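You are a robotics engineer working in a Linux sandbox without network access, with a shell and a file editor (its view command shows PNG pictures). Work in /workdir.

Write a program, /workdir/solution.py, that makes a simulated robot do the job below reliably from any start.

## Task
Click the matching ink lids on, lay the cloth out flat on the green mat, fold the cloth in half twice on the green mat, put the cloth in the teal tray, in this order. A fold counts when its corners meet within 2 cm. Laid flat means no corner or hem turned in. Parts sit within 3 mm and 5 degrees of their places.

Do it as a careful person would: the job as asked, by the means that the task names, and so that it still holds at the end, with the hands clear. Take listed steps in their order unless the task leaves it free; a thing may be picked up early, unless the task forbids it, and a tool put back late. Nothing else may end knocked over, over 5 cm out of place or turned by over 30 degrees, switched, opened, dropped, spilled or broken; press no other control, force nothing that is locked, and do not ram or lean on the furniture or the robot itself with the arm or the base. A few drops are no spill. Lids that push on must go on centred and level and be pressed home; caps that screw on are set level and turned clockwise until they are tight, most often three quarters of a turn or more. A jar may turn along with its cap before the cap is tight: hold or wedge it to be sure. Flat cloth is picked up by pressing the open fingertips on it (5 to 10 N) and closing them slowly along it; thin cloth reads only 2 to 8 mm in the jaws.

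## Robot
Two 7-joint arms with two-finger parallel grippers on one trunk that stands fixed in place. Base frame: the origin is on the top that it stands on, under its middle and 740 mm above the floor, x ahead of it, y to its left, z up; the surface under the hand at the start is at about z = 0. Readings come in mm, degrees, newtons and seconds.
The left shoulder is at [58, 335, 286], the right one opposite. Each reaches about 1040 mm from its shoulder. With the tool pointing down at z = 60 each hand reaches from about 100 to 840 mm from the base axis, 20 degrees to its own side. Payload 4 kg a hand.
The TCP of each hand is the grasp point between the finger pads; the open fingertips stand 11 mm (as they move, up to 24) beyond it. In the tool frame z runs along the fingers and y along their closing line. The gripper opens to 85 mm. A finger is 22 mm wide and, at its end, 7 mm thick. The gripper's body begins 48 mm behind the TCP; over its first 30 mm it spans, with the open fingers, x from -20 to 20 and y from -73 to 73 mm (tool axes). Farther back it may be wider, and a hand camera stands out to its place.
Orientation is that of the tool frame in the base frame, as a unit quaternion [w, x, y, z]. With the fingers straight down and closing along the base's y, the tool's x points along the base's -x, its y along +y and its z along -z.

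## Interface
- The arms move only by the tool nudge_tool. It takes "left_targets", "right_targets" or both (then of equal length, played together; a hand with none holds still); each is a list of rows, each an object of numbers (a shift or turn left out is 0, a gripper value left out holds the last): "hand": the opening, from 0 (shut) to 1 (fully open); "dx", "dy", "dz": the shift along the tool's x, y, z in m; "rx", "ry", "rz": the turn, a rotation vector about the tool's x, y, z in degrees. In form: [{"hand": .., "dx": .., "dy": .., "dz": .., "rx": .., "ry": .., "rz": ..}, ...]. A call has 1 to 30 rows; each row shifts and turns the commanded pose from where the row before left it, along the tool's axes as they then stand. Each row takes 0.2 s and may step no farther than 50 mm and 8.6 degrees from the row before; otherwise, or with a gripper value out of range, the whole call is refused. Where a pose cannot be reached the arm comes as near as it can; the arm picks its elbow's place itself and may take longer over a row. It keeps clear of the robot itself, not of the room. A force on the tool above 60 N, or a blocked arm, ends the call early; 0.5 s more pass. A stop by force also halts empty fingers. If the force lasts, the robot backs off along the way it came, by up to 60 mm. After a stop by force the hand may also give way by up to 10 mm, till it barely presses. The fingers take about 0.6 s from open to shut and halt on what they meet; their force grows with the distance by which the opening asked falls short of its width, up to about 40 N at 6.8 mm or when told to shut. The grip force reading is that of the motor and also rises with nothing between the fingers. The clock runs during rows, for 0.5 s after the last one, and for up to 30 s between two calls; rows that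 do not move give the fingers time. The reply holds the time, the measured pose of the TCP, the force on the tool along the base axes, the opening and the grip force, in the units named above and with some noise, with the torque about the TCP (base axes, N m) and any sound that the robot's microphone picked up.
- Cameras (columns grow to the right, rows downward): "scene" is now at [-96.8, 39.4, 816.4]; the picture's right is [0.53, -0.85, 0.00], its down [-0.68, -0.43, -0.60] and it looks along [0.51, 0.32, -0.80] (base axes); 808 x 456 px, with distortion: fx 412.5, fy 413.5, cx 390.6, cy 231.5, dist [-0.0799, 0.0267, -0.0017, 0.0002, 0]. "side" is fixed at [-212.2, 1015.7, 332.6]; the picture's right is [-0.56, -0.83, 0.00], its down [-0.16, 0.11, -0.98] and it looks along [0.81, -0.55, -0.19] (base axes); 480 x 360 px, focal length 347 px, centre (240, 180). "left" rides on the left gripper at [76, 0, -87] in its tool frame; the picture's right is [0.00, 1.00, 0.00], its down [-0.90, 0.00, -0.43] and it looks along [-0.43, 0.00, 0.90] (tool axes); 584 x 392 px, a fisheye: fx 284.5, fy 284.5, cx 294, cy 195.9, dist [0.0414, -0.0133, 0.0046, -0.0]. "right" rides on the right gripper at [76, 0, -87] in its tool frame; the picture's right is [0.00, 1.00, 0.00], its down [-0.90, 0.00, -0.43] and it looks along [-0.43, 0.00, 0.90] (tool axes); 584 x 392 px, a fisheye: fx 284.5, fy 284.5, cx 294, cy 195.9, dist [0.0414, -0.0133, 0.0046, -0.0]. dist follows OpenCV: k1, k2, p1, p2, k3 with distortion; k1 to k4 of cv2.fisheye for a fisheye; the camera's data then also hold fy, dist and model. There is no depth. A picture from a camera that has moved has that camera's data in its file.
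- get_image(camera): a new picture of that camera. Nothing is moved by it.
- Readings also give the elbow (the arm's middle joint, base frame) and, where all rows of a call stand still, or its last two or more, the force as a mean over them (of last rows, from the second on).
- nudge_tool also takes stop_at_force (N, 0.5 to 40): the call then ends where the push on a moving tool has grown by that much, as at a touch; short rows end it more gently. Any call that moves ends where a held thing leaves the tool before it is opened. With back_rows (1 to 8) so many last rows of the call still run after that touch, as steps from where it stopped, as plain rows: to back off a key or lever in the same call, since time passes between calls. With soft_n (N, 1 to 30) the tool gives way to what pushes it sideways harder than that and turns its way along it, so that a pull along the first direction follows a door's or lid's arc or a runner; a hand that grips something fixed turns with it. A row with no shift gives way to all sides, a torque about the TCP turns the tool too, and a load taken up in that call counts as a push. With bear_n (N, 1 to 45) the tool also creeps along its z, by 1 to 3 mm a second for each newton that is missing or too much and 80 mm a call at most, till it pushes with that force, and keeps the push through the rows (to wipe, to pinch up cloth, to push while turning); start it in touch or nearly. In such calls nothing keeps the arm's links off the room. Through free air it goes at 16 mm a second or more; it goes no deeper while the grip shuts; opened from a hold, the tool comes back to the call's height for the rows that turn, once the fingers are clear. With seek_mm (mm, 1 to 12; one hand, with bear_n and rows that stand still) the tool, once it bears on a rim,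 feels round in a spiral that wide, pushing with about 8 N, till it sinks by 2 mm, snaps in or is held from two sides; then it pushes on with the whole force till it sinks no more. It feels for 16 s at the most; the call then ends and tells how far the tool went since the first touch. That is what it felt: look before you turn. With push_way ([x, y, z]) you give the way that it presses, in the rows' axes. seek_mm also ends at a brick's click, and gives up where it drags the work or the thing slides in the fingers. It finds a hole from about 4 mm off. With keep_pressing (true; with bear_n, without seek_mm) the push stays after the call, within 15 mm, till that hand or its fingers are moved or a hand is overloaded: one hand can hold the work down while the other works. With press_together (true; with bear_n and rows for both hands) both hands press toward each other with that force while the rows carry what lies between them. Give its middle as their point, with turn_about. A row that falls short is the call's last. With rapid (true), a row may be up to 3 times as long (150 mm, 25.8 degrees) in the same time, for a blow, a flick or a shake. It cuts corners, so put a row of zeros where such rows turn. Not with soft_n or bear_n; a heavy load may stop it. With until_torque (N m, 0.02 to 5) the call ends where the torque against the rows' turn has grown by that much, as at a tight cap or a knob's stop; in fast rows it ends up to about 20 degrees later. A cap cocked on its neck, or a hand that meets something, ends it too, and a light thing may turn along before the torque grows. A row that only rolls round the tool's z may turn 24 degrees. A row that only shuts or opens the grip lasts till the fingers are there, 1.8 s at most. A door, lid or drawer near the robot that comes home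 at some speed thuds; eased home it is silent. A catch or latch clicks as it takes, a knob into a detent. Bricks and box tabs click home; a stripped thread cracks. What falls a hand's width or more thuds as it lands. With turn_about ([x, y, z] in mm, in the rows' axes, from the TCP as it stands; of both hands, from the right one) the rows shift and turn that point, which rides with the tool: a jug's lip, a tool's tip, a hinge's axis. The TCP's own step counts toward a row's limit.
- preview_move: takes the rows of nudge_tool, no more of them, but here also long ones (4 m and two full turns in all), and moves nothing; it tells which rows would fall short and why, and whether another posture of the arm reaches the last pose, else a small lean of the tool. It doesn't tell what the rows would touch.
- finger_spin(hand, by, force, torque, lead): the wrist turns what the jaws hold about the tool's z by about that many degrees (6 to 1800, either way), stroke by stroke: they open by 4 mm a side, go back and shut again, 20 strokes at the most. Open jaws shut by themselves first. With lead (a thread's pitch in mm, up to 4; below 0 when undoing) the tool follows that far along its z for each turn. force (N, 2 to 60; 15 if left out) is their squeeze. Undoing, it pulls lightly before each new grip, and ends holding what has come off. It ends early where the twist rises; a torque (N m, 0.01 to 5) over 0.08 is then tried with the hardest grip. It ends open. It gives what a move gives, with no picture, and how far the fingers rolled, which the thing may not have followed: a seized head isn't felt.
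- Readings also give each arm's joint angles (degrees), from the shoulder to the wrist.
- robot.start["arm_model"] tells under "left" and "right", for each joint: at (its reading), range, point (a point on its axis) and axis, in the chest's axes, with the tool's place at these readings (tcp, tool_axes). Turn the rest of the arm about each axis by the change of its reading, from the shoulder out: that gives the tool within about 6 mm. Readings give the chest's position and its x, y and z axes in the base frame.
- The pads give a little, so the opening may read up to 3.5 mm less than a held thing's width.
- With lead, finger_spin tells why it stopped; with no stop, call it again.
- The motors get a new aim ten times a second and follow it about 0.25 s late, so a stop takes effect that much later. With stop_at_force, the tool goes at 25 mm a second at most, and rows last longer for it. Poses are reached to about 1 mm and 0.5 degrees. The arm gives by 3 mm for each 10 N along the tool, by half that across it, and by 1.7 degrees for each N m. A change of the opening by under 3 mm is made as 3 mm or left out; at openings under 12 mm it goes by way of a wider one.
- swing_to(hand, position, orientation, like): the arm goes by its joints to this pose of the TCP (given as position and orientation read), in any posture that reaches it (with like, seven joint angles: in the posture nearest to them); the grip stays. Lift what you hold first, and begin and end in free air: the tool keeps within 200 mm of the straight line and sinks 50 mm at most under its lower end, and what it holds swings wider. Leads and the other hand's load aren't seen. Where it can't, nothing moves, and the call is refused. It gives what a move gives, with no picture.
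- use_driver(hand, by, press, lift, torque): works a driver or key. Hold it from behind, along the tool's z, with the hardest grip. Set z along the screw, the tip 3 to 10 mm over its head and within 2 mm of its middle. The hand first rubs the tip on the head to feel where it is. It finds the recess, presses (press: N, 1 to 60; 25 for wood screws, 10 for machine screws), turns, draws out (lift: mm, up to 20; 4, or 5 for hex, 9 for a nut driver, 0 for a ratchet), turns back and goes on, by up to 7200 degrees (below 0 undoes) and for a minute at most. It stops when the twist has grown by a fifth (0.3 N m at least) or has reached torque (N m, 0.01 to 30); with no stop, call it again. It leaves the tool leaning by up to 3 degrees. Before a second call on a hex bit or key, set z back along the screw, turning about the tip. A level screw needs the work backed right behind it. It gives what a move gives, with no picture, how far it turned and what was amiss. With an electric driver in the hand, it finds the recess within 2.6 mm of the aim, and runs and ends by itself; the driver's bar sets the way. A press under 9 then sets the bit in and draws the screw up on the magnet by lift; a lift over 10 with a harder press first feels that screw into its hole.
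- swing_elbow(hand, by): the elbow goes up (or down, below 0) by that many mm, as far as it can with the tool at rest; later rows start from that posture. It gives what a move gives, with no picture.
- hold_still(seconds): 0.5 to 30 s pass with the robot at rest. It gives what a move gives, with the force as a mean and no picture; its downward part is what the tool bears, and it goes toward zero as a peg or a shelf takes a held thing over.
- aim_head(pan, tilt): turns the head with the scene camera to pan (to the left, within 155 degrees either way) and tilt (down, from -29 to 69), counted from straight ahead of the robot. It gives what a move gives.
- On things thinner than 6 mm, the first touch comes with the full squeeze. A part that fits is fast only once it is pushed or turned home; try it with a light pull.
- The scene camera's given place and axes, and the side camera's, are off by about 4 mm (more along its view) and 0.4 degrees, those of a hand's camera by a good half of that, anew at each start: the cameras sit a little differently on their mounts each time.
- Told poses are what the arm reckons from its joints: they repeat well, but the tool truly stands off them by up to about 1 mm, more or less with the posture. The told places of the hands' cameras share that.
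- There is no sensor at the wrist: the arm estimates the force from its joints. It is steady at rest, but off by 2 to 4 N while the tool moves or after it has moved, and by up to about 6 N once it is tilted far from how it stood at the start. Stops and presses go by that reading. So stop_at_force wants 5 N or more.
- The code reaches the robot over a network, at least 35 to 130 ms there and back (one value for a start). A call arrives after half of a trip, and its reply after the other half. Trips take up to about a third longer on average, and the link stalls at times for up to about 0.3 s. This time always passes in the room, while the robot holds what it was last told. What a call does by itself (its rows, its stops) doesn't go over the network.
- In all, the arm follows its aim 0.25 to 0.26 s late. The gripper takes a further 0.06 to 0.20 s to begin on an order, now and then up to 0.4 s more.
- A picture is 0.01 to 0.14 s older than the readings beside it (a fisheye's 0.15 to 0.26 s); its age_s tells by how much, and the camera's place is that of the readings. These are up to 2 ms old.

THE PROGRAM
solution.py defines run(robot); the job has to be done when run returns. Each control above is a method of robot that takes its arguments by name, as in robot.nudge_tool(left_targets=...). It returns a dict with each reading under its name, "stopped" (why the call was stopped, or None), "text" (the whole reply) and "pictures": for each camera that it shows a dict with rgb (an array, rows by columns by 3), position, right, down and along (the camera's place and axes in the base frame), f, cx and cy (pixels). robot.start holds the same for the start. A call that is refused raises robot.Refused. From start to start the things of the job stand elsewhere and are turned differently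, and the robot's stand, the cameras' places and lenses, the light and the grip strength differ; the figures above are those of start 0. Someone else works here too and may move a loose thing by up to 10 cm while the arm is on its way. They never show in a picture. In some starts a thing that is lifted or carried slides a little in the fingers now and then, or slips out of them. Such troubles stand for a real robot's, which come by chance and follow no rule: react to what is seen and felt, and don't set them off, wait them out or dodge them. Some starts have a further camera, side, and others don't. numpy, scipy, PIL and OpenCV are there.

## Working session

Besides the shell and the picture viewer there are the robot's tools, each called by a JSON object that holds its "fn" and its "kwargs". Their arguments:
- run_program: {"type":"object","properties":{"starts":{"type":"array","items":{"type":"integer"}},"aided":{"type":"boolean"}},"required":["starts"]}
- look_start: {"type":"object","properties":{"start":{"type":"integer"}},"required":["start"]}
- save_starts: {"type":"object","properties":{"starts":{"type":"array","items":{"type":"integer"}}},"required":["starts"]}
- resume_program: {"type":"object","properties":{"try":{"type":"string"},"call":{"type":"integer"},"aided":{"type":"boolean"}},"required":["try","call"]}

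Start 0 reads:
time_s: 0.0
left_position: [390.4, 562.7, 321.8]
left_orientation: [-0.001, -0.001, 1.0, -0.001]
left_force: [0.0, 0.0, 0.0]
left_ft_torque: [0.0, 0.0, 0.0]
left_grip_width: 85.1
left_finger_force: 0.0
left_joint angles: [-16.7, 13.5, 24.1, 89.1, -5.6, 78.7, -138.8]
left_elbow: [154.9, 364.8, 694.0]
right_position: [375.7, 16.8, 241.1]
right_orientation: [0.0, 0.0, 1.0, 0.0]
right_force: [0.0, 0.0, 0.0]
right_ft_torque: [0.0, 0.0, 0.0]
right_grip_width: 85.1
right_finger_force: 0.0
right_joint angles: [47.0, 25.0, -0.8, 86.9, 0.3, 68.2, 132.2]
right_elbow: [185.0, -204.1, 667.1]
chest position: [0.1, -0.1, 285.8]
chest axes: [[1.0, 0.0, 0.0], [0.0, 1.0, 0.0], [0.0, 0.0, 1.0]]
head pan, tilt: [32.0, 53.4]
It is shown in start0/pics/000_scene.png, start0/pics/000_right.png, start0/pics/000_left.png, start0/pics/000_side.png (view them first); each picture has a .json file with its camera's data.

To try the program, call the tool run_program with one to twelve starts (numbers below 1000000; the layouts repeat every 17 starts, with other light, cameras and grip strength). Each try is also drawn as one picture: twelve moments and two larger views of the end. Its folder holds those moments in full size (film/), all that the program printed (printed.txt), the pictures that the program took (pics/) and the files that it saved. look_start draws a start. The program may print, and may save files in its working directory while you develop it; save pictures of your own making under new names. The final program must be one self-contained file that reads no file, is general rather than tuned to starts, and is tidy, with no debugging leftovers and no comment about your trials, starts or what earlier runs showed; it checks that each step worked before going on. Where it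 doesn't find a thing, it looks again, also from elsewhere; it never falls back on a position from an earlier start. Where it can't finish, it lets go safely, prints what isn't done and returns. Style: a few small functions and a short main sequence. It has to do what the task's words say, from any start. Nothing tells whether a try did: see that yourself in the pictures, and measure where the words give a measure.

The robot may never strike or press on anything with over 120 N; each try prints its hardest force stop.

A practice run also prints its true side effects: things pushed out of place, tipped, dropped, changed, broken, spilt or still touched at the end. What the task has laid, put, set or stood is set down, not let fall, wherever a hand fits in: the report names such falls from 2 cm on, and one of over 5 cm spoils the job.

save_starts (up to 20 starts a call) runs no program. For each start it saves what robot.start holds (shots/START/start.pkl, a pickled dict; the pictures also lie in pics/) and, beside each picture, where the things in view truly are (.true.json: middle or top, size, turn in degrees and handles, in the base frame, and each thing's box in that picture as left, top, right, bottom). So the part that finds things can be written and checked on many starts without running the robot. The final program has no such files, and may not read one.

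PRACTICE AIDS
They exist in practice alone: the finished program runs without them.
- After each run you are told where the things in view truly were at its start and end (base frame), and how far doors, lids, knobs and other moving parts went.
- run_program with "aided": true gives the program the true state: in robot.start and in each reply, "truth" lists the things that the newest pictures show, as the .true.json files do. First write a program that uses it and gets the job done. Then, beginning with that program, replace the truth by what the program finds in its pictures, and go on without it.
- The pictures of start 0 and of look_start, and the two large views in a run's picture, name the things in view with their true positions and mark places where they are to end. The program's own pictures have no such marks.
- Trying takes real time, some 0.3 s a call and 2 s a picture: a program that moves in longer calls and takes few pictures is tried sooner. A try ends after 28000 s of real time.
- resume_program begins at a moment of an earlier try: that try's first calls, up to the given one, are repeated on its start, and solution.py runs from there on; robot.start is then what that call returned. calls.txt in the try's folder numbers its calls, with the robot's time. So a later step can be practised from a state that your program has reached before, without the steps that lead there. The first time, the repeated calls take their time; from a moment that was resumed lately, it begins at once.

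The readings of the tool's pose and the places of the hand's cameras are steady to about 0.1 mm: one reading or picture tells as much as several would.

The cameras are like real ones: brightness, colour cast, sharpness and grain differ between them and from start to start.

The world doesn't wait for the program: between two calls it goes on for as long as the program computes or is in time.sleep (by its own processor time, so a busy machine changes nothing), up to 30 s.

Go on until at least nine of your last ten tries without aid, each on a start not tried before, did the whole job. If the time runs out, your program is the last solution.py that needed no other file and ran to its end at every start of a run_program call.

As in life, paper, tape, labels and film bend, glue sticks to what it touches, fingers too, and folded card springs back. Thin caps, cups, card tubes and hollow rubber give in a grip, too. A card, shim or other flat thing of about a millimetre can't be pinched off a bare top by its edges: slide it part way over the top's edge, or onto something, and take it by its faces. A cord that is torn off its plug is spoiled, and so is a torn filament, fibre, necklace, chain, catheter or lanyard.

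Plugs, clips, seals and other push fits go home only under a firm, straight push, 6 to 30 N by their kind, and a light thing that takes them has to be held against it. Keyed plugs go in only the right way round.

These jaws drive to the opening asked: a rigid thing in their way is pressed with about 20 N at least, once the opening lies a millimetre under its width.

```bash
cd /workdir; ls -laR . | head -50; cat start0/pics/*.json; nproc; free -g; python3 -c "import cv2, scipy, numpy, sys; print(cv2.__version__, scipy.__version__, numpy.__version__, sys.version)"
```

```text
.:
total 16
drwxr-xr-x  4 agent agent 4096 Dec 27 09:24 .
drwxr-xr-x 22 root  root  4096 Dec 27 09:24 ..
drwxr-xr-x  2 agent agent 4096 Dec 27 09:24 pics
drwxr-xr-x  3 agent agent 4096 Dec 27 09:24 start0

./pics:
total 8
drwxr-xr-x 2 agent agent 4096 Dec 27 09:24 .
drwxr-xr-x 4 agent agent 4096 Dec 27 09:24 ..

./start0:
total 12
drwxr-xr-x 3 agent agent 4096 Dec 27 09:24 .
drwxr-xr-x 4 agent agent 4096 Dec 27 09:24 ..
drwxr-xr-x 2 agent agent 4096 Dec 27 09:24 pics

./start0/pics:
total 1436
drwxr-xr-x 2 agent agent   4096 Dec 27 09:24 .
drwxr-xr-x 3 agent agent   4096 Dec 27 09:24 ..
-rw-r--r-- 1 agent agent    267 Jan  1  1970 000_left.json
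-rw-r--r-- 1 agent agent 366541 Jan  1  1970 000_left.png
-rw-r--r-- 1 agent agent    264 Jan  1  1970 000_right.json
-rw-r--r-- 1 agent agent 347680 Jan  1  1970 000_right.png
-rw-r--r-- 1 agent agent    273 Jan  1  1970 000_scene.json
-rw-r--r-- 1 agent agent 498161 Jan  1  1970 000_scene.png
-rw-r--r-- 1 agent agent    197 Jan  1  1970 000_side.json
-rw-r--r-- 1 agent agent 225853 Jan  1  1970 000_side.png
{"position": [315.1, 562.9, 408.3], "right": [-0.0025, 1.0, -0.0034], "down": [0.9034, 0.0037, 0.4288], "along": [0.4288, -0.002, -0.9034], "f": 284.5, "cx": 294.0, "cy": 195.9, "fy": 284.5, "dist": [0.0414, -0.0133, 0.0046, -0.0], "model": "fisheye", "age_s": 0.197}{"position": [300.3, 16.6, 327.9], "right": [0.0004, 1.0, -0.002], "down": [0.9031, 0.0005, 0.4294], "along": [0.4294, -0.002, -0.9031], "f": 284.5, "cx": 294.0, "cy": 195.9, "fy": 284.5, "dist": [0.0414, -0.0133, 0.0046, -0.0], "model": "fisheye", "age_s": 0.183}{"position": [-96.8, 39.4, 816.4], "right": [0.5295, -0.8483, 0.0], "down": [-0.6813, -0.4253, -0.5958], "along": [0.5054, 0.3155, -0.8031], "f": 412.5, "cx": 390.6, "cy": 231.5, "fy": 413.5, "dist": [-0.0799, 0.0267, -0.0017, 0.0002, 0], "model": "radial", "age_s": 0.022}{"position": [-212.2, 1015.7, 332.6], "right": [-0.5643, -0.8255, 0.0], "down": [-0.1566, 0.107, -0.9819], "along": [0.8106, -0.5541, -0.1896], "f": 346.6, "cx": 240.0, "cy": 180.0, "age_s": 0.041}2
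               total        used        free      shared  buff/cache   available
Mem:               3           0           3           0           0           3
Swap:              0           0           0
4.12.0 1.16.1 2.3.5 3.13.15 (main, Aug  5 2026, 12:25:43) [GCC 15.3.0]
```

View /workdir/start0/pics/000_scene.png

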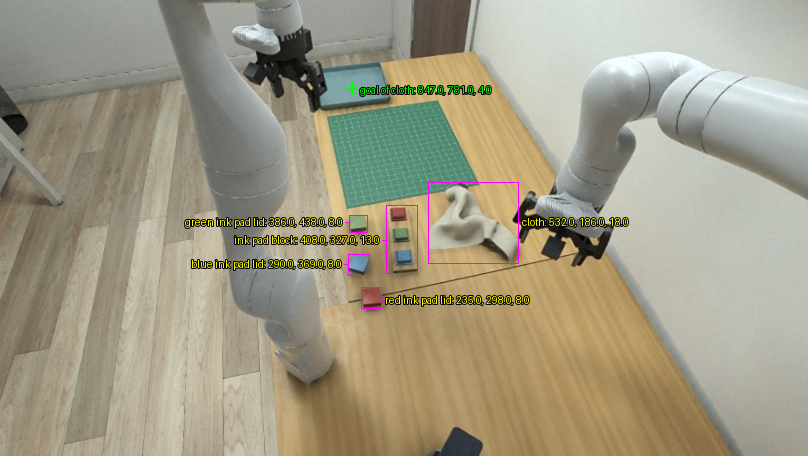

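View /workdir/start0/pics/000_right.png

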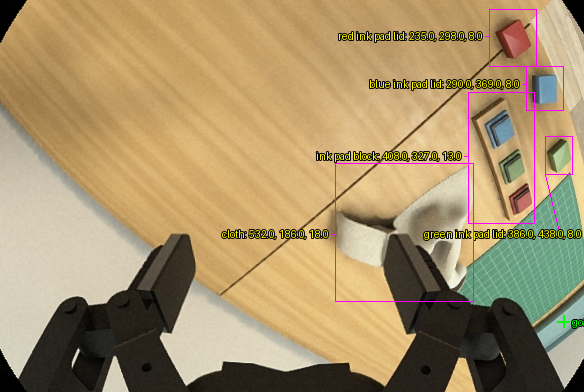

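View /workdir/start0/pics/000_left.png

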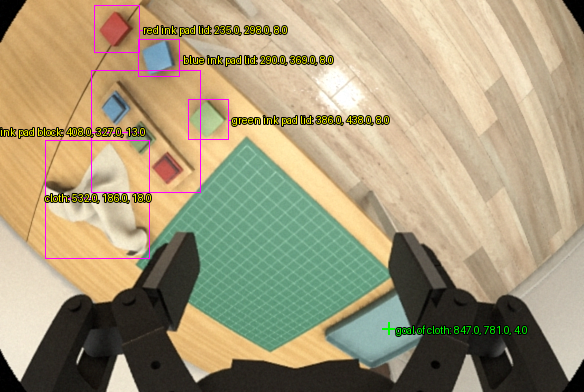

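View /workdir/start0/pics/000_side.png

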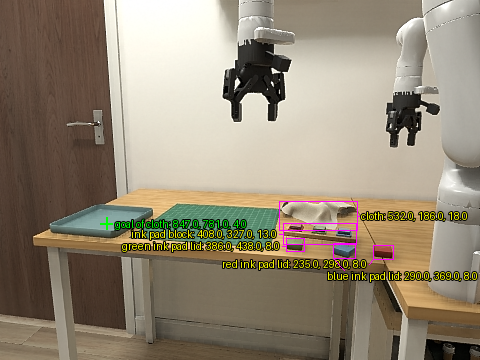

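{"fn": "save_starts", "kwargs": {"starts": [0,1,2,3,4,5,6,7,8,9,10,11,12,13,14,15,16]}}

```text
shots/0: start.pkl, pics/000_scene.true.json, pics/000_right.true.json, pics/000_left.true.json, pics/000_side.true.json
shots/1: start.pkl, pics/000_scene.true.json, pics/000_right.true.json, pics/000_left.true.json, pics/000_side.true.json
shots/2: start.pkl, pics/000_scene.true.json, pics/000_right.true.json, pics/000_left.true.json, pics/000_side.true.json
shots/3: start.pkl, pics/000_scene.true.json, pics/000_right.true.json, pics/000_left.true.json, pics/000_side.true.json
shots/4: start.pkl, pics/000_scene.true.json, pics/000_right.true.json, pics/000_left.true.json, pics/000_side.true.json
shots/5: start.pkl, pics/000_scene.true.json, pics/000_right.true.json, pics/000_left.true.json, pics/000_side.true.json
shots/6: start.pkl, pics/000_scene.true.json, pics/000_right.true.json, pics/000_left.true.json, pics/000_side.true.json
shots/7: start.pkl, pics/000_scene.true.json, pics/000_right.true.json, pics/000_left.true.json, pics/000_side.true.json
shots/8: start.pkl, pics/000_scene.true.json, pics/000_right.true.json, pics/000_left.true.json, pics/000_side.true.json
shots/9: start.pkl, pics/000_scene.true.json, pics/000_right.true.json, pics/000_left.true.json, pics/000_side.true.json
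shots/10: start.pkl, pics/000_scene.true.json, pics/000_right.true.json, pics/000_left.true.json, pics/000_side.true.json
shots/11: start.pkl, pics/000_scene.true.json, pics/000_right.true.json, pics/000_left.true.json, pics/000_side.true.json
shots/12: start.pkl, pics/000_scene.true.json, pics/000_right.true.json, pics/000_left.true.json, pics/000_side.true.json
shots/13: start.pkl, pics/000_scene.true.json, pics/000_right.true.json, pics/000_left.true.json, pics/000_side.true.json
shots/14: start.pkl, pics/000_scene.true.json, pics/000_right.true.json, pics/000_left.true.json, pics/000_side.true.json
shots/15: start.pkl, pics/000_scene.true.json, pics/000_right.true.json, pics/000_left.true.json, pics/000_side.true.json
shots/16: start.pkl, pics/000_scene.true.json, pics/000_right.true.json, pics/000_left.true.json, pics/000_side.true.json
```

```bash
cd /workdir; ls -R shots/0 shots/1; cat shots/0/pics/000_scene.true.json; python3 -c "
import pickle, numpy as np
d=pickle.load(open('shots/0/start.pkl','rb'))
for k,v in d.items():
    if k=='pictures':
        for c,p in v.items(): print(c,{a:(b if a!='rgb' else b.shape) for a,b in p.items()})
    else: print(k,':',v)
"
```

```text
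shots/0:
pics
start.pkl

shots/0/pics:
000_left.json
000_left.png
000_left.true.json
000_right.json
000_right.png
000_right.true.json
000_scene.json
000_scene.png
000_scene.true.json
000_side.json
000_side.png
000_side.true.json

shots/1:
pics
start.pkl

shots/1/pics:
000_left.json
000_left.png
000_left.true.json
000_right.json
000_right.png
000_right.true.json
000_scene.json
000_scene.png
000_scene.true.json
000_side.json
000_side.png
000_side.true.json
{"time_s": 0.0, "things": [{"name": "ink pad block", "centre": [408.0, 327.0, 13.0], "size": [190.0, 56.0, 25.0], "yaw": -143.0, "tilt": 0, "foot_top_z": [0.0, 25.0], "box": [386, 205, 417, 273]}, {"name": "red ink pad lid", "centre": [235.0, 298.0, 8.0], "size": [39.0, 39.0, 16.0], "yaw": -52.0, "tilt": 0, "foot_top_z": [0.0, 16.0], "box": [361, 287, 381, 308]}, {"name": "green ink pad lid", "centre": [386.0, 438.0, 8.0], "size": [39.0, 39.0, 16.0], "yaw": -139.0, "tilt": 0, "foot_top_z": [0.0, 16.0], "box": [349, 215, 367, 232]}, {"name": "blue ink pad lid", "centre": [290.0, 369.0, 8.0], "size": [39.0, 39.0, 16.0], "yaw": 104.0, "tilt": 0, "foot_top_z": [0.0, 16.0], "box": [348, 254, 369, 275]}, {"name": "cloth", "centre": [532.0, 186.0, 18.0], "corners": [[415.0, 255.0, 1.0], [477.0, 78.0, 9.0], [547.0, 102.0, 13.0], [626.0, 283.0, 13.0]], "top_z": 55.0, "own_corners": [[568.0, 146.0, 3.0], [477.0, 78.0, 9.0], [415.0, 255.0, 1.0], [614.0, 254.0, 40.0]], "lies_open": 0.28, "box": [428, 182, 518, 263]}, {"name": "green mat", "top": [677.0, 500.0, 2.0], "size": [380.0, 360.0], "yaw": -135.0}, {"name": "cloth tray", "top": [847.0, 781.0, 4.0], "size": [204.0, 224.0], "yaw": -138.0}]}stopped : None
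text : time_s: 0.0
left_position: [390.4, 562.7, 321.8]
left_orientation: [-0.001, -0.001, 1.0, -0.001]
left_force: [0.0, 0.0, 0.0]
left_ft_torque: [0.0, 0.0, 0.0]
left_grip_width: 85.1
left_finger_force: 0.0
left_joint angles: [-16.7, 13.5, 24.1, 89.1, -5.6, 78.7, -138.8]
left_elbow: [154.9, 364.8, 694.0]
right_position: [375.7, 16.8, 241.1]
right_orientation: [0.0, 0.0, 1.0, 0.0]
right_force: [0.0, 0.0, 0.0]
right_ft_torque: [0.0, 0.0, 0.0]
right_grip_width: 85.1
right_finger_force: 0.0
right_joint angles: [47.0, 25.0, -0.8, 86.9, 0.3, 68.2, 132.2]
right_elbow: [185.0, -204.1, 667.1]
chest position: [0.1, -0.1, 285.8]
chest axes: [[1.0, 0.0, 0.0], [0.0, 1.0, 0.0], [0.0, 0.0, 1.0]]
head pan, tilt: [32.0, 53.4]
time_s : 0.0
left_position : [390.4, 562.7, 321.8]
left_orientation : [-0.001, -0.001, 1.0, -0.001]
left_force : [0.0, 0.0, 0.0]
left_ft_torque : [0.0, 0.0, 0.0]
left_grip_width : 85.1
left_finger_force : 0.0
left_joint angles : [-16.7, 13.5, 24.1, 89.1, -5.6, 78.7, -138.8]
left_elbow : [154.9, 364.8, 694.0]
right_position : [375.7, 16.8, 241.1]
right_orientation : [0.0, 0.0, 1.0, 0.0]
right_force : [0.0, 0.0, 0.0]
right_ft_torque : [0.0, 0.0, 0.0]
right_grip_width : 85.1
right_finger_force : 0.0
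right_joint angles : [47.0, 25.0, -0.8, 86.9, 0.3, 68.2, 132.2]
right_elbow : [185.0, -204.1, 667.1]
chest position : [0.1, -0.1, 285.8]
chest axes : [[1.0, 0.0, 0.0], [0.0, 1.0, 0.0], [0.0, 0.0, 1.0]]
head pan, tilt : [32.0, 53.4]
scene {'position': array([-96.8,  39.4, 816.4]), 'right': array([ 0.5295, -0.8483,  0.    ]), 'down': array([-0.6813, -0.4253, -0.5958]), 'along': array([ 0.5054,  0.3155, -0.8031]), 'f': 412.5, 'cx': 390.6, 'cy': 231.5, 'fy': 413.5, 'dist': array([-0.0799,  0.0267, -0.0017,  0.0002,  0.    ]), 'model': 'radial', 'age_s': 0.022, 'rgb': (456, 808, 3)}
right {'position': array([300.3,  16.6, 327.9]), 'right': array([ 4.e-04,  1.e+00, -2.e-03]), 'down': array([9.031e-01, 5.000e-04, 4.294e-01]), 'along': array([ 0.4294, -0.002 , -0.9031]), 'f': 284.5, 'cx': 294.0, 'cy': 195.9, 'fy': 284.5, 'dist': array([ 0.0414, -0.0133,  0.0046, -0.    ]), 'model': 'fisheye', 'age_s': 0.183, 'rgb': (392, 584, 3)}
left {'position': array([315.1, 562.9, 408.3]), 'right': array([-0.0025,  1.    , -0.0034]), 'down': array([0.9034, 0.0037, 0.4288]), 'along': array([ 0.4288, -0.002 , -0.9034]), 'f': 284.5, 'cx': 294.0, 'cy': 195.9, 'fy': 284.5, 'dist': array([ 0.0414, -0.0133,  0.0046, -0.    ]), 'model': 'fisheye', 'age_s': 0.197, 'rgb': (392, 584, 3)}
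side {'position': array([-212.2, 1015.7,  332.6]), 'right': array([-0.5643, -0.8255,  0.    ]), 'down': array([-0.1566,  0.107 , -0.9819]), 'along': array([ 0.8106, -0.5541, -0.1896]), 'f': 346.6, 'cx': 240.0, 'cy': 180.0, 'age_s': 0.041, 'rgb': (360, 480, 3)}
arm_model : {'left': {'at': [-16.71, 13.53, 24.1, 89.1, -5.61, 78.67, -138.81], 'range': [[-175.0, 175.0], [-126.0, 126.0], [-175.0, 175.0], [2.0, 145.0], [-175.0, 175.0], [-117.0, 117.0], [-175.0, 175.0]], 'point': [[60.0, 330.0, -128.3], [58.5, 335.1, 0.0], [103.8, 355.4, 204.6], [155.0, 364.7, 408.5], [312.5, 494.8, 366.5], [390.6, 563.2, 345.5], [390.5, 562.8, 178.1]], 'axis': [[0.0, 0.0, -1.0], [-0.2875, 0.9578, 0.0], [0.2241, 0.0673, 0.9722], [-0.6427, 0.7601, 0.0956], [0.736, 0.6473, -0.1984], [-0.6604, 0.7509, -0.0002], [-0.0014, -0.0015, -1.0]], 'slides': [False, False, False, False, False, False, False], 'tcp': [390.3, 562.6, 36.0], 'tool_axes': [[-1.0, -0.0025, 0.0014], [-0.0025, 1.0, -0.0015], [-0.0014, -0.0015, -1.0]]}, 'right': {'at': [46.98, 24.96, -0.79, 86.86, 0.33, 68.22, 132.17], 'range': [[-175.0, 175.0], [-126.0, 126.0], [-175.0, 175.0], [2.0, 145.0], [-175.0, 175.0], [-117.0, 117.0], [-175.0, 175.0]], 'point': [[60.0, -330.0, -128.3], [63.9, -333.7, 0.0], [129.1, -273.1, 190.8], [185.0, -203.9, 381.5], [310.2, -56.2, 304.1], [376.1, 16.8, 264.8], [375.8, 16.9, 97.3]], 'axis': [[0.0, 0.0, 1.0], [-0.7312, 0.6822, 0.0], [-0.2878, -0.3085, -0.9066], [-0.7396, 0.673, 0.0058], [-0.6233, -0.6881, 0.3716], [-0.741, 0.6715, 0.0005], [0.0008, 0.0001, 1.0]], 'slides': [False, False, False, False, False, False, False], 'tcp': [375.7, 16.9, -44.7], 'tool_axes': [[-1.0, 0.0002, 0.0008], [0.0002, 1.0, -0.0001], [-0.0008, -0.0001, -1.0]]}}
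```

```bash
cd /workdir; python3 -c "
import pickle, json, numpy as np, cv2, glob
ims=[]
for s in range(17):
    d=pickle.load(open(f'shots/{s}/start.pkl','rb'))
    th={}
    for f in glob.glob(f'shots/{s}/pics/*.true.json'):
        for t in json.load(open(f))['things']: th[t['name']]=t
    print('---',s, list(d['pictures']), d['head pan, tilt'], d['left_position'], d['right_position'], d['chest position'], d['pictures']['scene']['position'], d['pictures']['scene']['rgb'].shape)
    for n,t in th.items():
        print('  ',n,{k:v for k,v in t.items() if k not in ('name','box','tilt','corners')})
    im=d['pictures']['scene']['rgb'][:,:,::-1].copy()
    cv2.putText(im,str(s),(10,30),0,1,(0,0,255),2)
    ims.append(cv2.resize(im,(808,456)))
ims.append(ims[0]*0)
for k in range(3):
    cv2.imwrite(f'/tmp/m{k}.png',np.vstack([np.hstack(ims[6*k+2*i:6*k+2*i+2]) for i in range(3)]))
"
```

```text
--- 0 ['scene', 'right', 'left', 'side'] [32.0, 53.4] [390.4, 562.7, 321.8] [375.7, 16.8, 241.1] [0.1, -0.1, 285.8] [-96.8  39.4 816.4] (456, 808, 3)
   ink pad block {'centre': [408.0, 327.0, 13.0], 'size': [190.0, 56.0, 25.0], 'yaw': -143.0, 'foot_top_z': [0.0, 25.0]}
   red ink pad lid {'centre': [235.0, 298.0, 8.0], 'size': [39.0, 39.0, 16.0], 'yaw': -52.0, 'foot_top_z': [0.0, 16.0]}
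   green ink pad lid {'centre': [386.0, 438.0, 8.0], 'size': [39.0, 39.0, 16.0], 'yaw': -139.0, 'foot_top_z': [0.0, 16.0]}
   blue ink pad lid {'centre': [290.0, 369.0, 8.0], 'size': [39.0, 39.0, 16.0], 'yaw': 104.0, 'foot_top_z': [0.0, 16.0]}
   cloth {'centre': [532.0, 186.0, 18.0], 'top_z': 55.0, 'own_corners': [[568.0, 146.0, 3.0], [477.0, 78.0, 9.0], [415.0, 255.0, 1.0], [614.0, 254.0, 40.0]], 'lies_open': 0.28}
   green mat {'top': [677.0, 500.0, 2.0], 'size': [380.0, 360.0], 'yaw': -135.0}
   cloth tray {'top': [847.0, 781.0, 4.0], 'size': [204.0, 224.0], 'yaw': -138.0}
--- 1 ['scene', 'right', 'left', 'side'] [18.3, 48.1] [447.2, 591.4, 320.4] [374.9, 36.5, 333.9] [-0.1, 0.1, 285.8] [-84.5  24.9 823.6] (456, 808, 3)
   ink pad block {'centre': [363.0, 317.0, 13.0], 'size': [190.0, 56.0, 25.0], 'yaw': 52.0, 'foot_top_z': [0.0, 25.0]}
   red ink pad lid {'centre': [507.0, 352.0, 8.0], 'size': [39.0, 39.0, 16.0], 'yaw': 130.0, 'foot_top_z': [0.0, 16.0]}
   green ink pad lid {'centre': [449.0, 441.0, 9.0], 'size': [39.0, 39.0, 16.0], 'yaw': -60.0, 'foot_top_z': [0.0, 19.0]}
   blue ink pad lid {'centre': [233.0, 311.0, 8.0], 'size': [39.0, 39.0, 16.0], 'yaw': -33.0, 'foot_top_z': [0.0, 16.0]}
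   cloth {'centre': [550.0, 144.0, 18.0], 'top_z': 57.0, 'own_corners': [[617.0, 91.0, 1.0], [548.0, 20.0, 1.0], [426.0, 128.0, 15.0], [573.0, 268.0, 2.0]], 'lies_open': 0.36}
   green mat {'top': [677.0, 500.0, 2.0], 'size': [380.0, 360.0], 'yaw': -135.0}
   cloth tray {'top': [901.0, 737.0, 4.0], 'size': [204.0, 224.0], 'yaw': -135.0}
--- 2 ['scene', 'right', 'left', 'side'] [20.4, 53.3] [443.0, 498.3, 285.2] [373.0, 42.5, 292.6] [0.0, -0.1, 285.7] [-90.1  25.9 816.6] (456, 808, 3)
   ink pad block {'centre': [448.0, 412.0, 14.0], 'size': [190.0, 56.0, 25.0], 'yaw': -151.0, 'foot_top_z': [0.0, 28.0]}
   red ink pad lid {'centre': [294.0, 367.0, 8.0], 'size': [39.0, 39.0, 16.0], 'yaw': -138.0, 'foot_top_z': [0.0, 16.0]}
   green ink pad lid {'centre': [371.0, 479.0, 8.0], 'size': [39.0, 39.0, 16.0], 'yaw': 5.0, 'foot_top_z': [0.0, 16.0]}
   blue ink pad lid {'centre': [190.0, 344.0, 8.0], 'size': [39.0, 39.0, 16.0], 'yaw': -15.0, 'foot_top_z': [0.0, 16.0]}
   cloth {'centre': [503.0, 239.0, 19.0], 'top_z': 52.0, 'own_corners': [[552.0, 176.0, 1.0], [464.0, 150.0, 3.0], [380.0, 269.0, 22.0], [561.0, 263.0, 3.0]], 'lies_open': 0.23}
   green mat {'top': [641.0, 535.0, 2.0], 'size': [380.0, 360.0], 'yaw': -135.0}
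   cloth tray {'top': [830.0, 792.0, 4.0], 'size': [204.0, 224.0], 'yaw': -133.0}
--- 3 ['scene', 'right', 'left', 'side'] [29.0, 51.2] [423.0, 622.0, 257.9] [376.5, 5.2, 330.7] [-0.1, -0.0, 285.8] [-93.   37.1 819.3] (456, 808, 3)
   ink pad block {'centre': [356.0, 371.0, 13.0], 'size': [190.0, 56.0, 25.0], 'yaw': -134.0, 'foot_top_z': [0.0, 25.0]}
   red ink pad lid {'centre': [211.0, 338.0, 8.0], 'size': [39.0, 39.0, 16.0], 'yaw': -61.0, 'foot_top_z': [0.0, 16.0]}
   green ink pad lid {'centre': [330.0, 474.0, 8.0], 'size': [39.0, 39.0, 16.0], 'yaw': -105.0, 'foot_top_z': [0.0, 16.0]}
   blue ink pad lid {'centre': [279.0, 420.0, 8.0], 'size': [39.0, 39.0, 16.0], 'yaw': 149.0, 'foot_top_z': [0.0, 16.0]}
   cloth {'centre': [541.0, 203.0, 19.0], 'top_z': 66.0, 'own_corners': [[579.0, 148.0, 1.0], [493.0, 109.0, 1.0], [429.0, 236.0, 1.0], [623.0, 327.0, 4.0]], 'lies_open': 0.33}
   green mat {'top': [641.0, 535.0, 2.0], 'size': [380.0, 360.0], 'yaw': -135.0}
   cloth tray {'top': [822.0, 819.0, 4.0], 'size': [204.0, 224.0], 'yaw': -135.0}
--- 4 ['scene', 'right', 'left', 'side'] [22.1, 47.8] [434.9, 451.8, 252.7] [374.2, 38.9, 330.3] [0.0, 0.1, 285.7] [-86.1  30.  824. ] (456, 808, 3)
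   ink pad block {'centre': [404.0, 295.0, 13.0], 'size': [190.0, 56.0, 25.0], 'yaw': -137.0, 'foot_top_z': [0.0, 25.0]}
   red ink pad lid {'centre': [287.0, 338.0, 8.0], 'size': [39.0, 39.0, 16.0], 'yaw': 115.0, 'foot_top_z': [0.0, 16.0]}
   green ink pad lid {'centre': [426.0, 419.0, 8.0], 'size': [39.0, 39.0, 16.0], 'yaw': -146.0, 'foot_top_z': [0.0, 16.0]}
   blue ink pad lid {'centre': [328.0, 399.0, 8.0], 'size': [39.0, 39.0, 16.0], 'yaw': 117.0, 'foot_top_z': [0.0, 16.0]}
   cloth {'centre': [553.0, 163.0, 17.0], 'top_z': 57.0, 'own_corners': [[583.0, 116.0, 3.0], [492.0, 55.0, 20.0], [439.0, 244.0, 17.0], [622.0, 190.0, 38.0]], 'lies_open': 0.26}
   green mat {'top': [677.0, 500.0, 2.0], 'size': [380.0, 360.0], 'yaw': -135.0}
   cloth tray {'top': [878.0, 755.0, 4.0], 'size': [204.0, 224.0], 'yaw': -138.0}
--- 5 ['scene', 'right', 'left', 'side'] [22.4, 46.6] [417.6, 611.6, 282.2] [375.5, 24.4, 336.6] [-0.0, -0.1, 285.6] [-85.2  30.8 825.6] (456, 808, 3)
   ink pad block {'centre': [419.0, 309.0, 13.0], 'size': [190.0, 56.0, 25.0], 'yaw': -136.0, 'foot_top_z': [0.0, 25.0]}
   red ink pad lid {'centre': [306.0, 335.0, 8.0], 'size': [39.0, 39.0, 16.0], 'yaw': 18.0, 'foot_top_z': [0.0, 16.0]}
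   green ink pad lid {'centre': [405.0, 440.0, 8.0], 'size': [39.0, 39.0, 16.0], 'yaw': -148.0, 'foot_top_z': [0.0, 16.0]}
   blue ink pad lid {'centre': [335.0, 404.0, 8.0], 'size': [39.0, 39.0, 16.0], 'yaw': 142.0, 'foot_top_z': [0.0, 16.0]}
   cloth {'centre': [570.0, 156.0, 17.0], 'top_z': 59.0, 'own_corners': [[628.0, 110.0, 1.0], [542.0, 54.0, 1.0], [456.0, 177.0, 9.0], [624.0, 246.0, 3.0]], 'lies_open': 0.33}
   green mat {'top': [677.0, 500.0, 2.0], 'size': [380.0, 360.0], 'yaw': -135.0}
   cloth tray {'top': [885.0, 737.0, 4.0], 'size': [204.0, 224.0], 'yaw': -135.0}
--- 6 ['scene', 'right', 'left', 'side'] [19.9, 49.4] [437.7, 632.8, 327.1] [374.6, 35.4, 344.7] [-0.1, 0.0, 285.7] [-86.3  26.7 821.9] (456, 808, 3)
   ink pad block {'centre': [422.0, 308.0, 13.0], 'size': [190.0, 56.0, 25.0], 'yaw': -132.0, 'foot_top_z': [0.0, 25.0]}
   red ink pad lid {'centre': [294.0, 296.0, 8.0], 'size': [39.0, 39.0, 16.0], 'yaw': -1.0, 'foot_top_z': [0.0, 16.0]}
   green ink pad lid {'centre': [398.0, 469.0, 8.0], 'size': [39.0, 39.0, 16.0], 'yaw': -170.0, 'foot_top_z': [0.0, 16.0]}
   blue ink pad lid {'centre': [345.0, 378.0, 8.0], 'size': [39.0, 39.0, 16.0], 'yaw': -127.0, 'foot_top_z': [0.0, 16.0]}
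   cloth {'centre': [510.0, 174.0, 19.0], 'top_z': 57.0, 'own_corners': [[578.0, 130.0, 1.0], [493.0, 73.0, 1.0], [384.0, 180.0, 1.0], [574.0, 274.0, 2.0]], 'lies_open': 0.32}
   green mat {'top': [677.0, 500.0, 2.0], 'size': [380.0, 360.0], 'yaw': -135.0}
   cloth tray {'top': [897.0, 734.0, 4.0], 'size': [204.0, 224.0], 'yaw': -132.0}
--- 7 ['scene', 'right', 'left', 'side'] [39.5, 46.1] [487.9, 590.1, 286.9] [373.7, 37.3, 313.6] [0.1, -0.0, 285.9] [-97.3  51.7 826.4] (456, 808, 3)
   ink pad block {'centre': [414.0, 316.0, 13.0], 'size': [190.0, 56.0, 25.0], 'yaw': 54.0, 'foot_top_z': [0.0, 25.0]}
   red ink pad lid {'centre': [252.0, 330.0, 8.0], 'size': [39.0, 39.0, 16.0], 'yaw': 32.0, 'foot_top_z': [0.0, 16.0]}
   green ink pad lid {'centre': [414.0, 436.0, 8.0], 'size': [39.0, 39.0, 16.0], 'yaw': -145.0, 'foot_top_z': [0.0, 16.0]}
   blue ink pad lid {'centre': [362.0, 386.0, 8.0], 'size': [39.0, 39.0, 16.0], 'yaw': -162.0, 'foot_top_z': [0.0, 16.0]}
   cloth {'centre': [538.0, 204.0, 19.0], 'top_z': 52.0, 'own_corners': [[587.0, 141.0, 1.0], [499.0, 115.0, 3.0], [416.0, 234.0, 22.0], [596.0, 227.0, 3.0]], 'lies_open': 0.23}
   green mat {'top': [677.0, 500.0, 2.0], 'size': [380.0, 360.0], 'yaw': -135.0}
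   cloth tray {'top': [885.0, 737.0, 4.0], 'size': [204.0, 224.0], 'yaw': -135.0}
--- 8 ['scene', 'right', 'left', 'side'] [21.9, 46.4] [417.2, 435.4, 325.8] [375.8, 19.9, 313.5] [0.0, -0.0, 285.8] [-84.8  30.2 825.9] (456, 808, 3)
   ink pad block {'centre': [417.0, 302.0, 13.0], 'size': [190.0, 56.0, 25.0], 'yaw': -133.0, 'foot_top_z': [0.0, 25.0]}
   red ink pad lid {'centre': [298.0, 323.0, 8.0], 'size': [39.0, 39.0, 16.0], 'yaw': 101.0, 'foot_top_z': [0.0, 16.0]}
   green ink pad lid {'centre': [417.0, 412.0, 8.0], 'size': [39.0, 39.0, 16.0], 'yaw': 107.0, 'foot_top_z': [0.0, 16.0]}
   blue ink pad lid {'centre': [339.0, 392.0, 8.0], 'size': [39.0, 39.0, 16.0], 'yaw': -154.0, 'foot_top_z': [0.0, 16.0]}
   cloth {'centre': [592.0, 162.0, 18.0], 'top_z': 57.0, 'own_corners': [[632.0, 98.0, 1.0], [537.0, 74.0, 1.0], [471.0, 209.0, 1.0], [685.0, 295.0, 20.0]], 'lies_open': 0.32}
   green mat {'top': [677.0, 500.0, 2.0], 'size': [380.0, 360.0], 'yaw': -135.0}
   cloth tray {'top': [893.0, 745.0, 4.0], 'size': [204.0, 224.0], 'yaw': -135.0}
--- 9 ['scene', 'right', 'left', 'side'] [32.5, 52.2] [441.7, 608.6, 279.3] [374.0, 41.0, 337.4] [-0.1, 0.1, 285.9] [-96.2  40.6 818. ] (456, 808, 3)
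   ink pad block {'centre': [502.0, 384.0, 14.0], 'size': [190.0, 56.0, 25.0], 'yaw': -114.0, 'foot_top_z': [0.0, 28.0]}
   red ink pad lid {'centre': [327.0, 316.0, 8.0], 'size': [39.0, 39.0, 16.0], 'yaw': -136.0, 'foot_top_z': [0.0, 16.0]}
   green ink pad lid {'centre': [408.0, 451.0, 8.0], 'size': [39.0, 39.0, 16.0], 'yaw': 137.0, 'foot_top_z': [0.0, 16.0]}
   blue ink pad lid {'centre': [285.0, 251.0, 8.0], 'size': [39.0, 39.0, 16.0], 'yaw': -65.0, 'foot_top_z': [0.0, 16.0]}
   cloth {'centre': [538.0, 204.0, 19.0], 'top_z': 52.0, 'own_corners': [[587.0, 141.0, 1.0], [499.0, 115.0, 3.0], [416.0, 234.0, 22.0], [596.0, 227.0, 3.0]], 'lies_open': 0.23}
   green mat {'top': [677.0, 500.0, 2.0], 'size': [380.0, 360.0], 'yaw': -135.0}
   cloth tray {'top': [885.0, 737.0, 4.0], 'size': [204.0, 224.0], 'yaw': -135.0}
--- 10 ['scene', 'right', 'left', 'side'] [34.3, 52.4] [442.3, 609.1, 290.8] [371.5, 58.4, 298.2] [0.2, 0.0, 285.9] [-97.6  42.6 817.8] (456, 808, 3)
   ink pad block {'centre': [513.0, 379.0, 14.0], 'size': [190.0, 56.0, 25.0], 'yaw': -152.0, 'foot_top_z': [0.0, 29.0]}
   red ink pad lid {'centre': [368.0, 305.0, 8.0], 'size': [39.0, 39.0, 16.0], 'yaw': -86.0, 'foot_top_z': [0.0, 16.0]}
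   green ink pad lid {'centre': [391.0, 399.0, 8.0], 'size': [39.0, 39.0, 16.0], 'yaw': -25.0, 'foot_top_z': [0.0, 16.0]}
   blue ink pad lid {'centre': [271.0, 349.0, 8.0], 'size': [39.0, 39.0, 16.0], 'yaw': 145.0, 'foot_top_z': [0.0, 16.0]}
   cloth {'centre': [538.0, 204.0, 19.0], 'top_z': 52.0, 'own_corners': [[587.0, 141.0, 1.0], [499.0, 115.0, 3.0], [416.0, 234.0, 22.0], [596.0, 227.0, 3.0]], 'lies_open': 0.23}
   green mat {'top': [677.0, 500.0, 2.0], 'size': [380.0, 360.0], 'yaw': -135.0}
   cloth tray {'top': [885.0, 737.0, 4.0], 'size': [204.0, 224.0], 'yaw': -135.0}
--- 11 ['scene', 'right', 'left', 'side'] [16.4, 51.6] [434.4, 628.1, 258.4] [376.1, 4.0, 278.6] [0.1, -0.1, 285.8] [-86.8  21.5 818.8] (456, 808, 3)
   ink pad block {'centre': [373.0, 261.0, 13.0], 'size': [190.0, 56.0, 25.0], 'yaw': -135.0, 'foot_top_z': [0.0, 25.0]}
   red ink pad lid {'centre': [254.0, 317.0, 8.0], 'size': [39.0, 39.0, 16.0], 'yaw': 170.0, 'foot_top_z': [0.0, 16.0]}
   green ink pad lid {'centre': [352.0, 401.0, 8.0], 'size': [39.0, 39.0, 16.0], 'yaw': -54.0, 'foot_top_z': [0.0, 16.0]}
   blue ink pad lid {'centre': [328.0, 337.0, 8.0], 'size': [39.0, 39.0, 16.0], 'yaw': -130.0, 'foot_top_z': [0.0, 16.0]}
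   cloth {'centre': [542.0, 132.0, 21.0], 'top_z': 62.0, 'own_corners': [[608.0, 92.0, 3.0], [525.0, 32.0, 1.0], [418.0, 123.0, 15.0], [590.0, 238.0, 2.0]], 'lies_open': 0.28}
   green mat {'top': [641.0, 464.0, 2.0], 'size': [380.0, 360.0], 'yaw': -135.0}
   cloth tray {'top': [840.0, 727.0, 4.0], 'size': [204.0, 224.0], 'yaw': -136.0}
--- 12 ['scene', 'right', 'left', 'side'] [27.5, 45.2] [441.1, 512.6, 271.4] [375.3, 23.8, 292.3] [0.1, -0.0, 285.8] [-87.2  37.9 827.6] (456, 808, 3)
   ink pad block {'centre': [397.0, 331.0, 13.0], 'size': [190.0, 56.0, 25.0], 'yaw': -140.0, 'foot_top_z': [0.0, 25.0]}
   red ink pad lid {'centre': [277.0, 320.0, 8.0], 'size': [39.0, 39.0, 16.0], 'yaw': -37.0, 'foot_top_z': [0.0, 16.0]}
   green ink pad lid {'centre': [404.0, 449.0, 8.0], 'size': [39.0, 39.0, 16.0], 'yaw': 46.0, 'foot_top_z': [0.0, 16.0]}
   blue ink pad lid {'centre': [323.0, 391.0, 8.0], 'size': [39.0, 39.0, 16.0], 'yaw': -116.0, 'foot_top_z': [0.0, 16.0]}
   cloth {'centre': [539.0, 164.0, 16.0], 'top_z': 54.0, 'own_corners': [[584.0, 116.0, 1.0], [505.0, 39.0, 1.0], [447.0, 204.0, 1.0], [661.0, 251.0, 7.0]], 'lies_open': 0.35}
   green mat {'top': [677.0, 500.0, 2.0], 'size': [380.0, 360.0], 'yaw': -135.0}
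   cloth tray {'top': [879.0, 748.0, 4.0], 'size': [204.0, 224.0], 'yaw': -132.0}
--- 13 ['scene', 'right', 'left', 'side'] [40.1, 42.5] [409.2, 602.3, 277.2] [376.9, 5.9, 320.2] [-0.1, -0.1, 285.9] [-95.6  54.2 831.5] (456, 808, 3)
   ink pad block {'centre': [385.0, 306.0, 13.0], 'size': [190.0, 56.0, 25.0], 'yaw': -141.0, 'foot_top_z': [0.0, 25.0]}
   red ink pad lid {'centre': [287.0, 339.0, 8.0], 'size': [39.0, 39.0, 16.0], 'yaw': -144.0, 'foot_top_z': [0.0, 16.0]}
   green ink pad lid {'centre': [400.0, 450.0, 8.0], 'size': [39.0, 39.0, 16.0], 'yaw': -148.0, 'foot_top_z': [0.0, 16.0]}
   blue ink pad lid {'centre': [337.0, 394.0, 8.0], 'size': [39.0, 39.0, 16.0], 'yaw': 126.0, 'foot_top_z': [0.0, 16.0]}
   cloth {'centre': [538.0, 204.0, 19.0], 'top_z': 52.0, 'own_corners': [[587.0, 141.0, 1.0], [499.0, 115.0, 3.0], [416.0, 234.0, 22.0], [596.0, 227.0, 3.0]], 'lies_open': 0.23}
   green mat {'top': [677.0, 500.0, 2.0], 'size': [380.0, 360.0], 'yaw': -135.0}
   cloth tray {'top': [885.0, 737.0, 4.0], 'size': [204.0, 224.0], 'yaw': -135.0}
--- 14 ['scene', 'right', 'left', 'side'] [22.1, 53.0] [451.9, 478.3, 308.6] [376.6, 8.5, 309.6] [0.0, -0.0, 285.9] [-90.7  28.2 816.9] (456, 808, 3)
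   ink pad block {'centre': [311.0, 273.0, 13.0], 'size': [190.0, 56.0, 25.0], 'yaw': 50.0, 'foot_top_z': [0.0, 25.0]}
   red ink pad lid {'centre': [243.0, 337.0, 8.0], 'size': [39.0, 39.0, 16.0], 'yaw': -35.0, 'foot_top_z': [0.0, 16.0]}
   green ink pad lid {'centre': [328.0, 430.0, 8.0], 'size': [39.0, 39.0, 16.0], 'yaw': -135.0, 'foot_top_z': [0.0, 16.0]}
   blue ink pad lid {'centre': [281.0, 387.0, 8.0], 'size': [39.0, 39.0, 16.0], 'yaw': -133.0, 'foot_top_z': [0.0, 16.0]}
   cloth {'centre': [468.0, 204.0, 19.0], 'top_z': 52.0, 'own_corners': [[517.0, 141.0, 1.0], [428.0, 115.0, 3.0], [345.0, 234.0, 22.0], [525.0, 227.0, 3.0]], 'lies_open': 0.23}
   green mat {'top': [606.0, 500.0, 2.0], 'size': [380.0, 360.0], 'yaw': -135.0}
   cloth tray {'top': [783.0, 780.0, 4.0], 'size': [204.0, 224.0], 'yaw': -137.0}
--- 15 ['scene', 'right', 'left', 'side'] [38.7, 56.3] [419.2, 624.6, 260.5] [375.9, 15.2, 286.8] [0.1, -0.1, 285.9] [-104.2   44.7  812.7] (456, 808, 3)
   ink pad block {'centre': [379.0, 293.0, 13.0], 'size': [190.0, 56.0, 25.0], 'yaw': -131.0, 'foot_top_z': [0.0, 25.0]}
   red ink pad lid {'centre': [241.0, 335.0, 8.0], 'size': [39.0, 39.0, 16.0], 'yaw': 48.0, 'foot_top_z': [0.0, 16.0]}
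   green ink pad lid {'centre': [345.0, 403.0, 8.0], 'size': [39.0, 39.0, 16.0], 'yaw': 50.0, 'foot_top_z': [0.0, 16.0]}
   blue ink pad lid {'centre': [246.0, 223.0, 8.0], 'size': [39.0, 39.0, 16.0], 'yaw': 37.0, 'foot_top_z': [0.0, 16.0]}
   cloth {'centre': [546.0, 151.0, 19.0], 'top_z': 58.0, 'own_corners': [[620.0, 107.0, 1.0], [564.0, 18.0, 1.0], [423.0, 131.0, 24.0], [556.0, 275.0, 2.0]], 'lies_open': 0.32}
   green mat {'top': [641.0, 464.0, 2.0], 'size': [380.0, 360.0], 'yaw': -135.0}
   cloth tray {'top': [845.0, 718.0, 4.0], 'size': [204.0, 224.0], 'yaw': -133.0}
--- 16 ['scene', 'right', 'left', 'side'] [26.4, 47.3] [395.3, 486.6, 342.1] [373.9, 43.2, 241.7] [-0.1, 0.0, 285.9] [-88.1  35.6 824.7] (456, 808, 3)
   ink pad block {'centre': [407.0, 379.0, 14.0], 'size': [190.0, 56.0, 25.0], 'yaw': -131.0, 'foot_top_z': [0.0, 27.0]}
   red ink pad lid {'centre': [226.0, 326.0, 8.0], 'size': [39.0, 39.0, 16.0], 'yaw': 40.0, 'foot_top_z': [0.0, 16.0]}
   green ink pad lid {'centre': [372.0, 494.0, 8.0], 'size': [39.0, 39.0, 16.0], 'yaw': -165.0, 'foot_top_z': [0.0, 16.0]}
   blue ink pad lid {'centre': [287.0, 415.0, 8.0], 'size': [39.0, 39.0, 16.0], 'yaw': 7.0, 'foot_top_z': [0.0, 16.0]}
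   cloth {'centre': [503.0, 239.0, 19.0], 'top_z': 52.0, 'own_corners': [[552.0, 176.0, 1.0], [464.0, 150.0, 3.0], [380.0, 269.0, 22.0], [561.0, 263.0, 3.0]], 'lies_open': 0.23}
   green mat {'top': [641.0, 535.0, 2.0], 'size': [380.0, 360.0], 'yaw': -135.0}
   cloth tray {'top': [850.0, 772.0, 4.0], 'size': [204.0, 224.0], 'yaw': -135.0}
```

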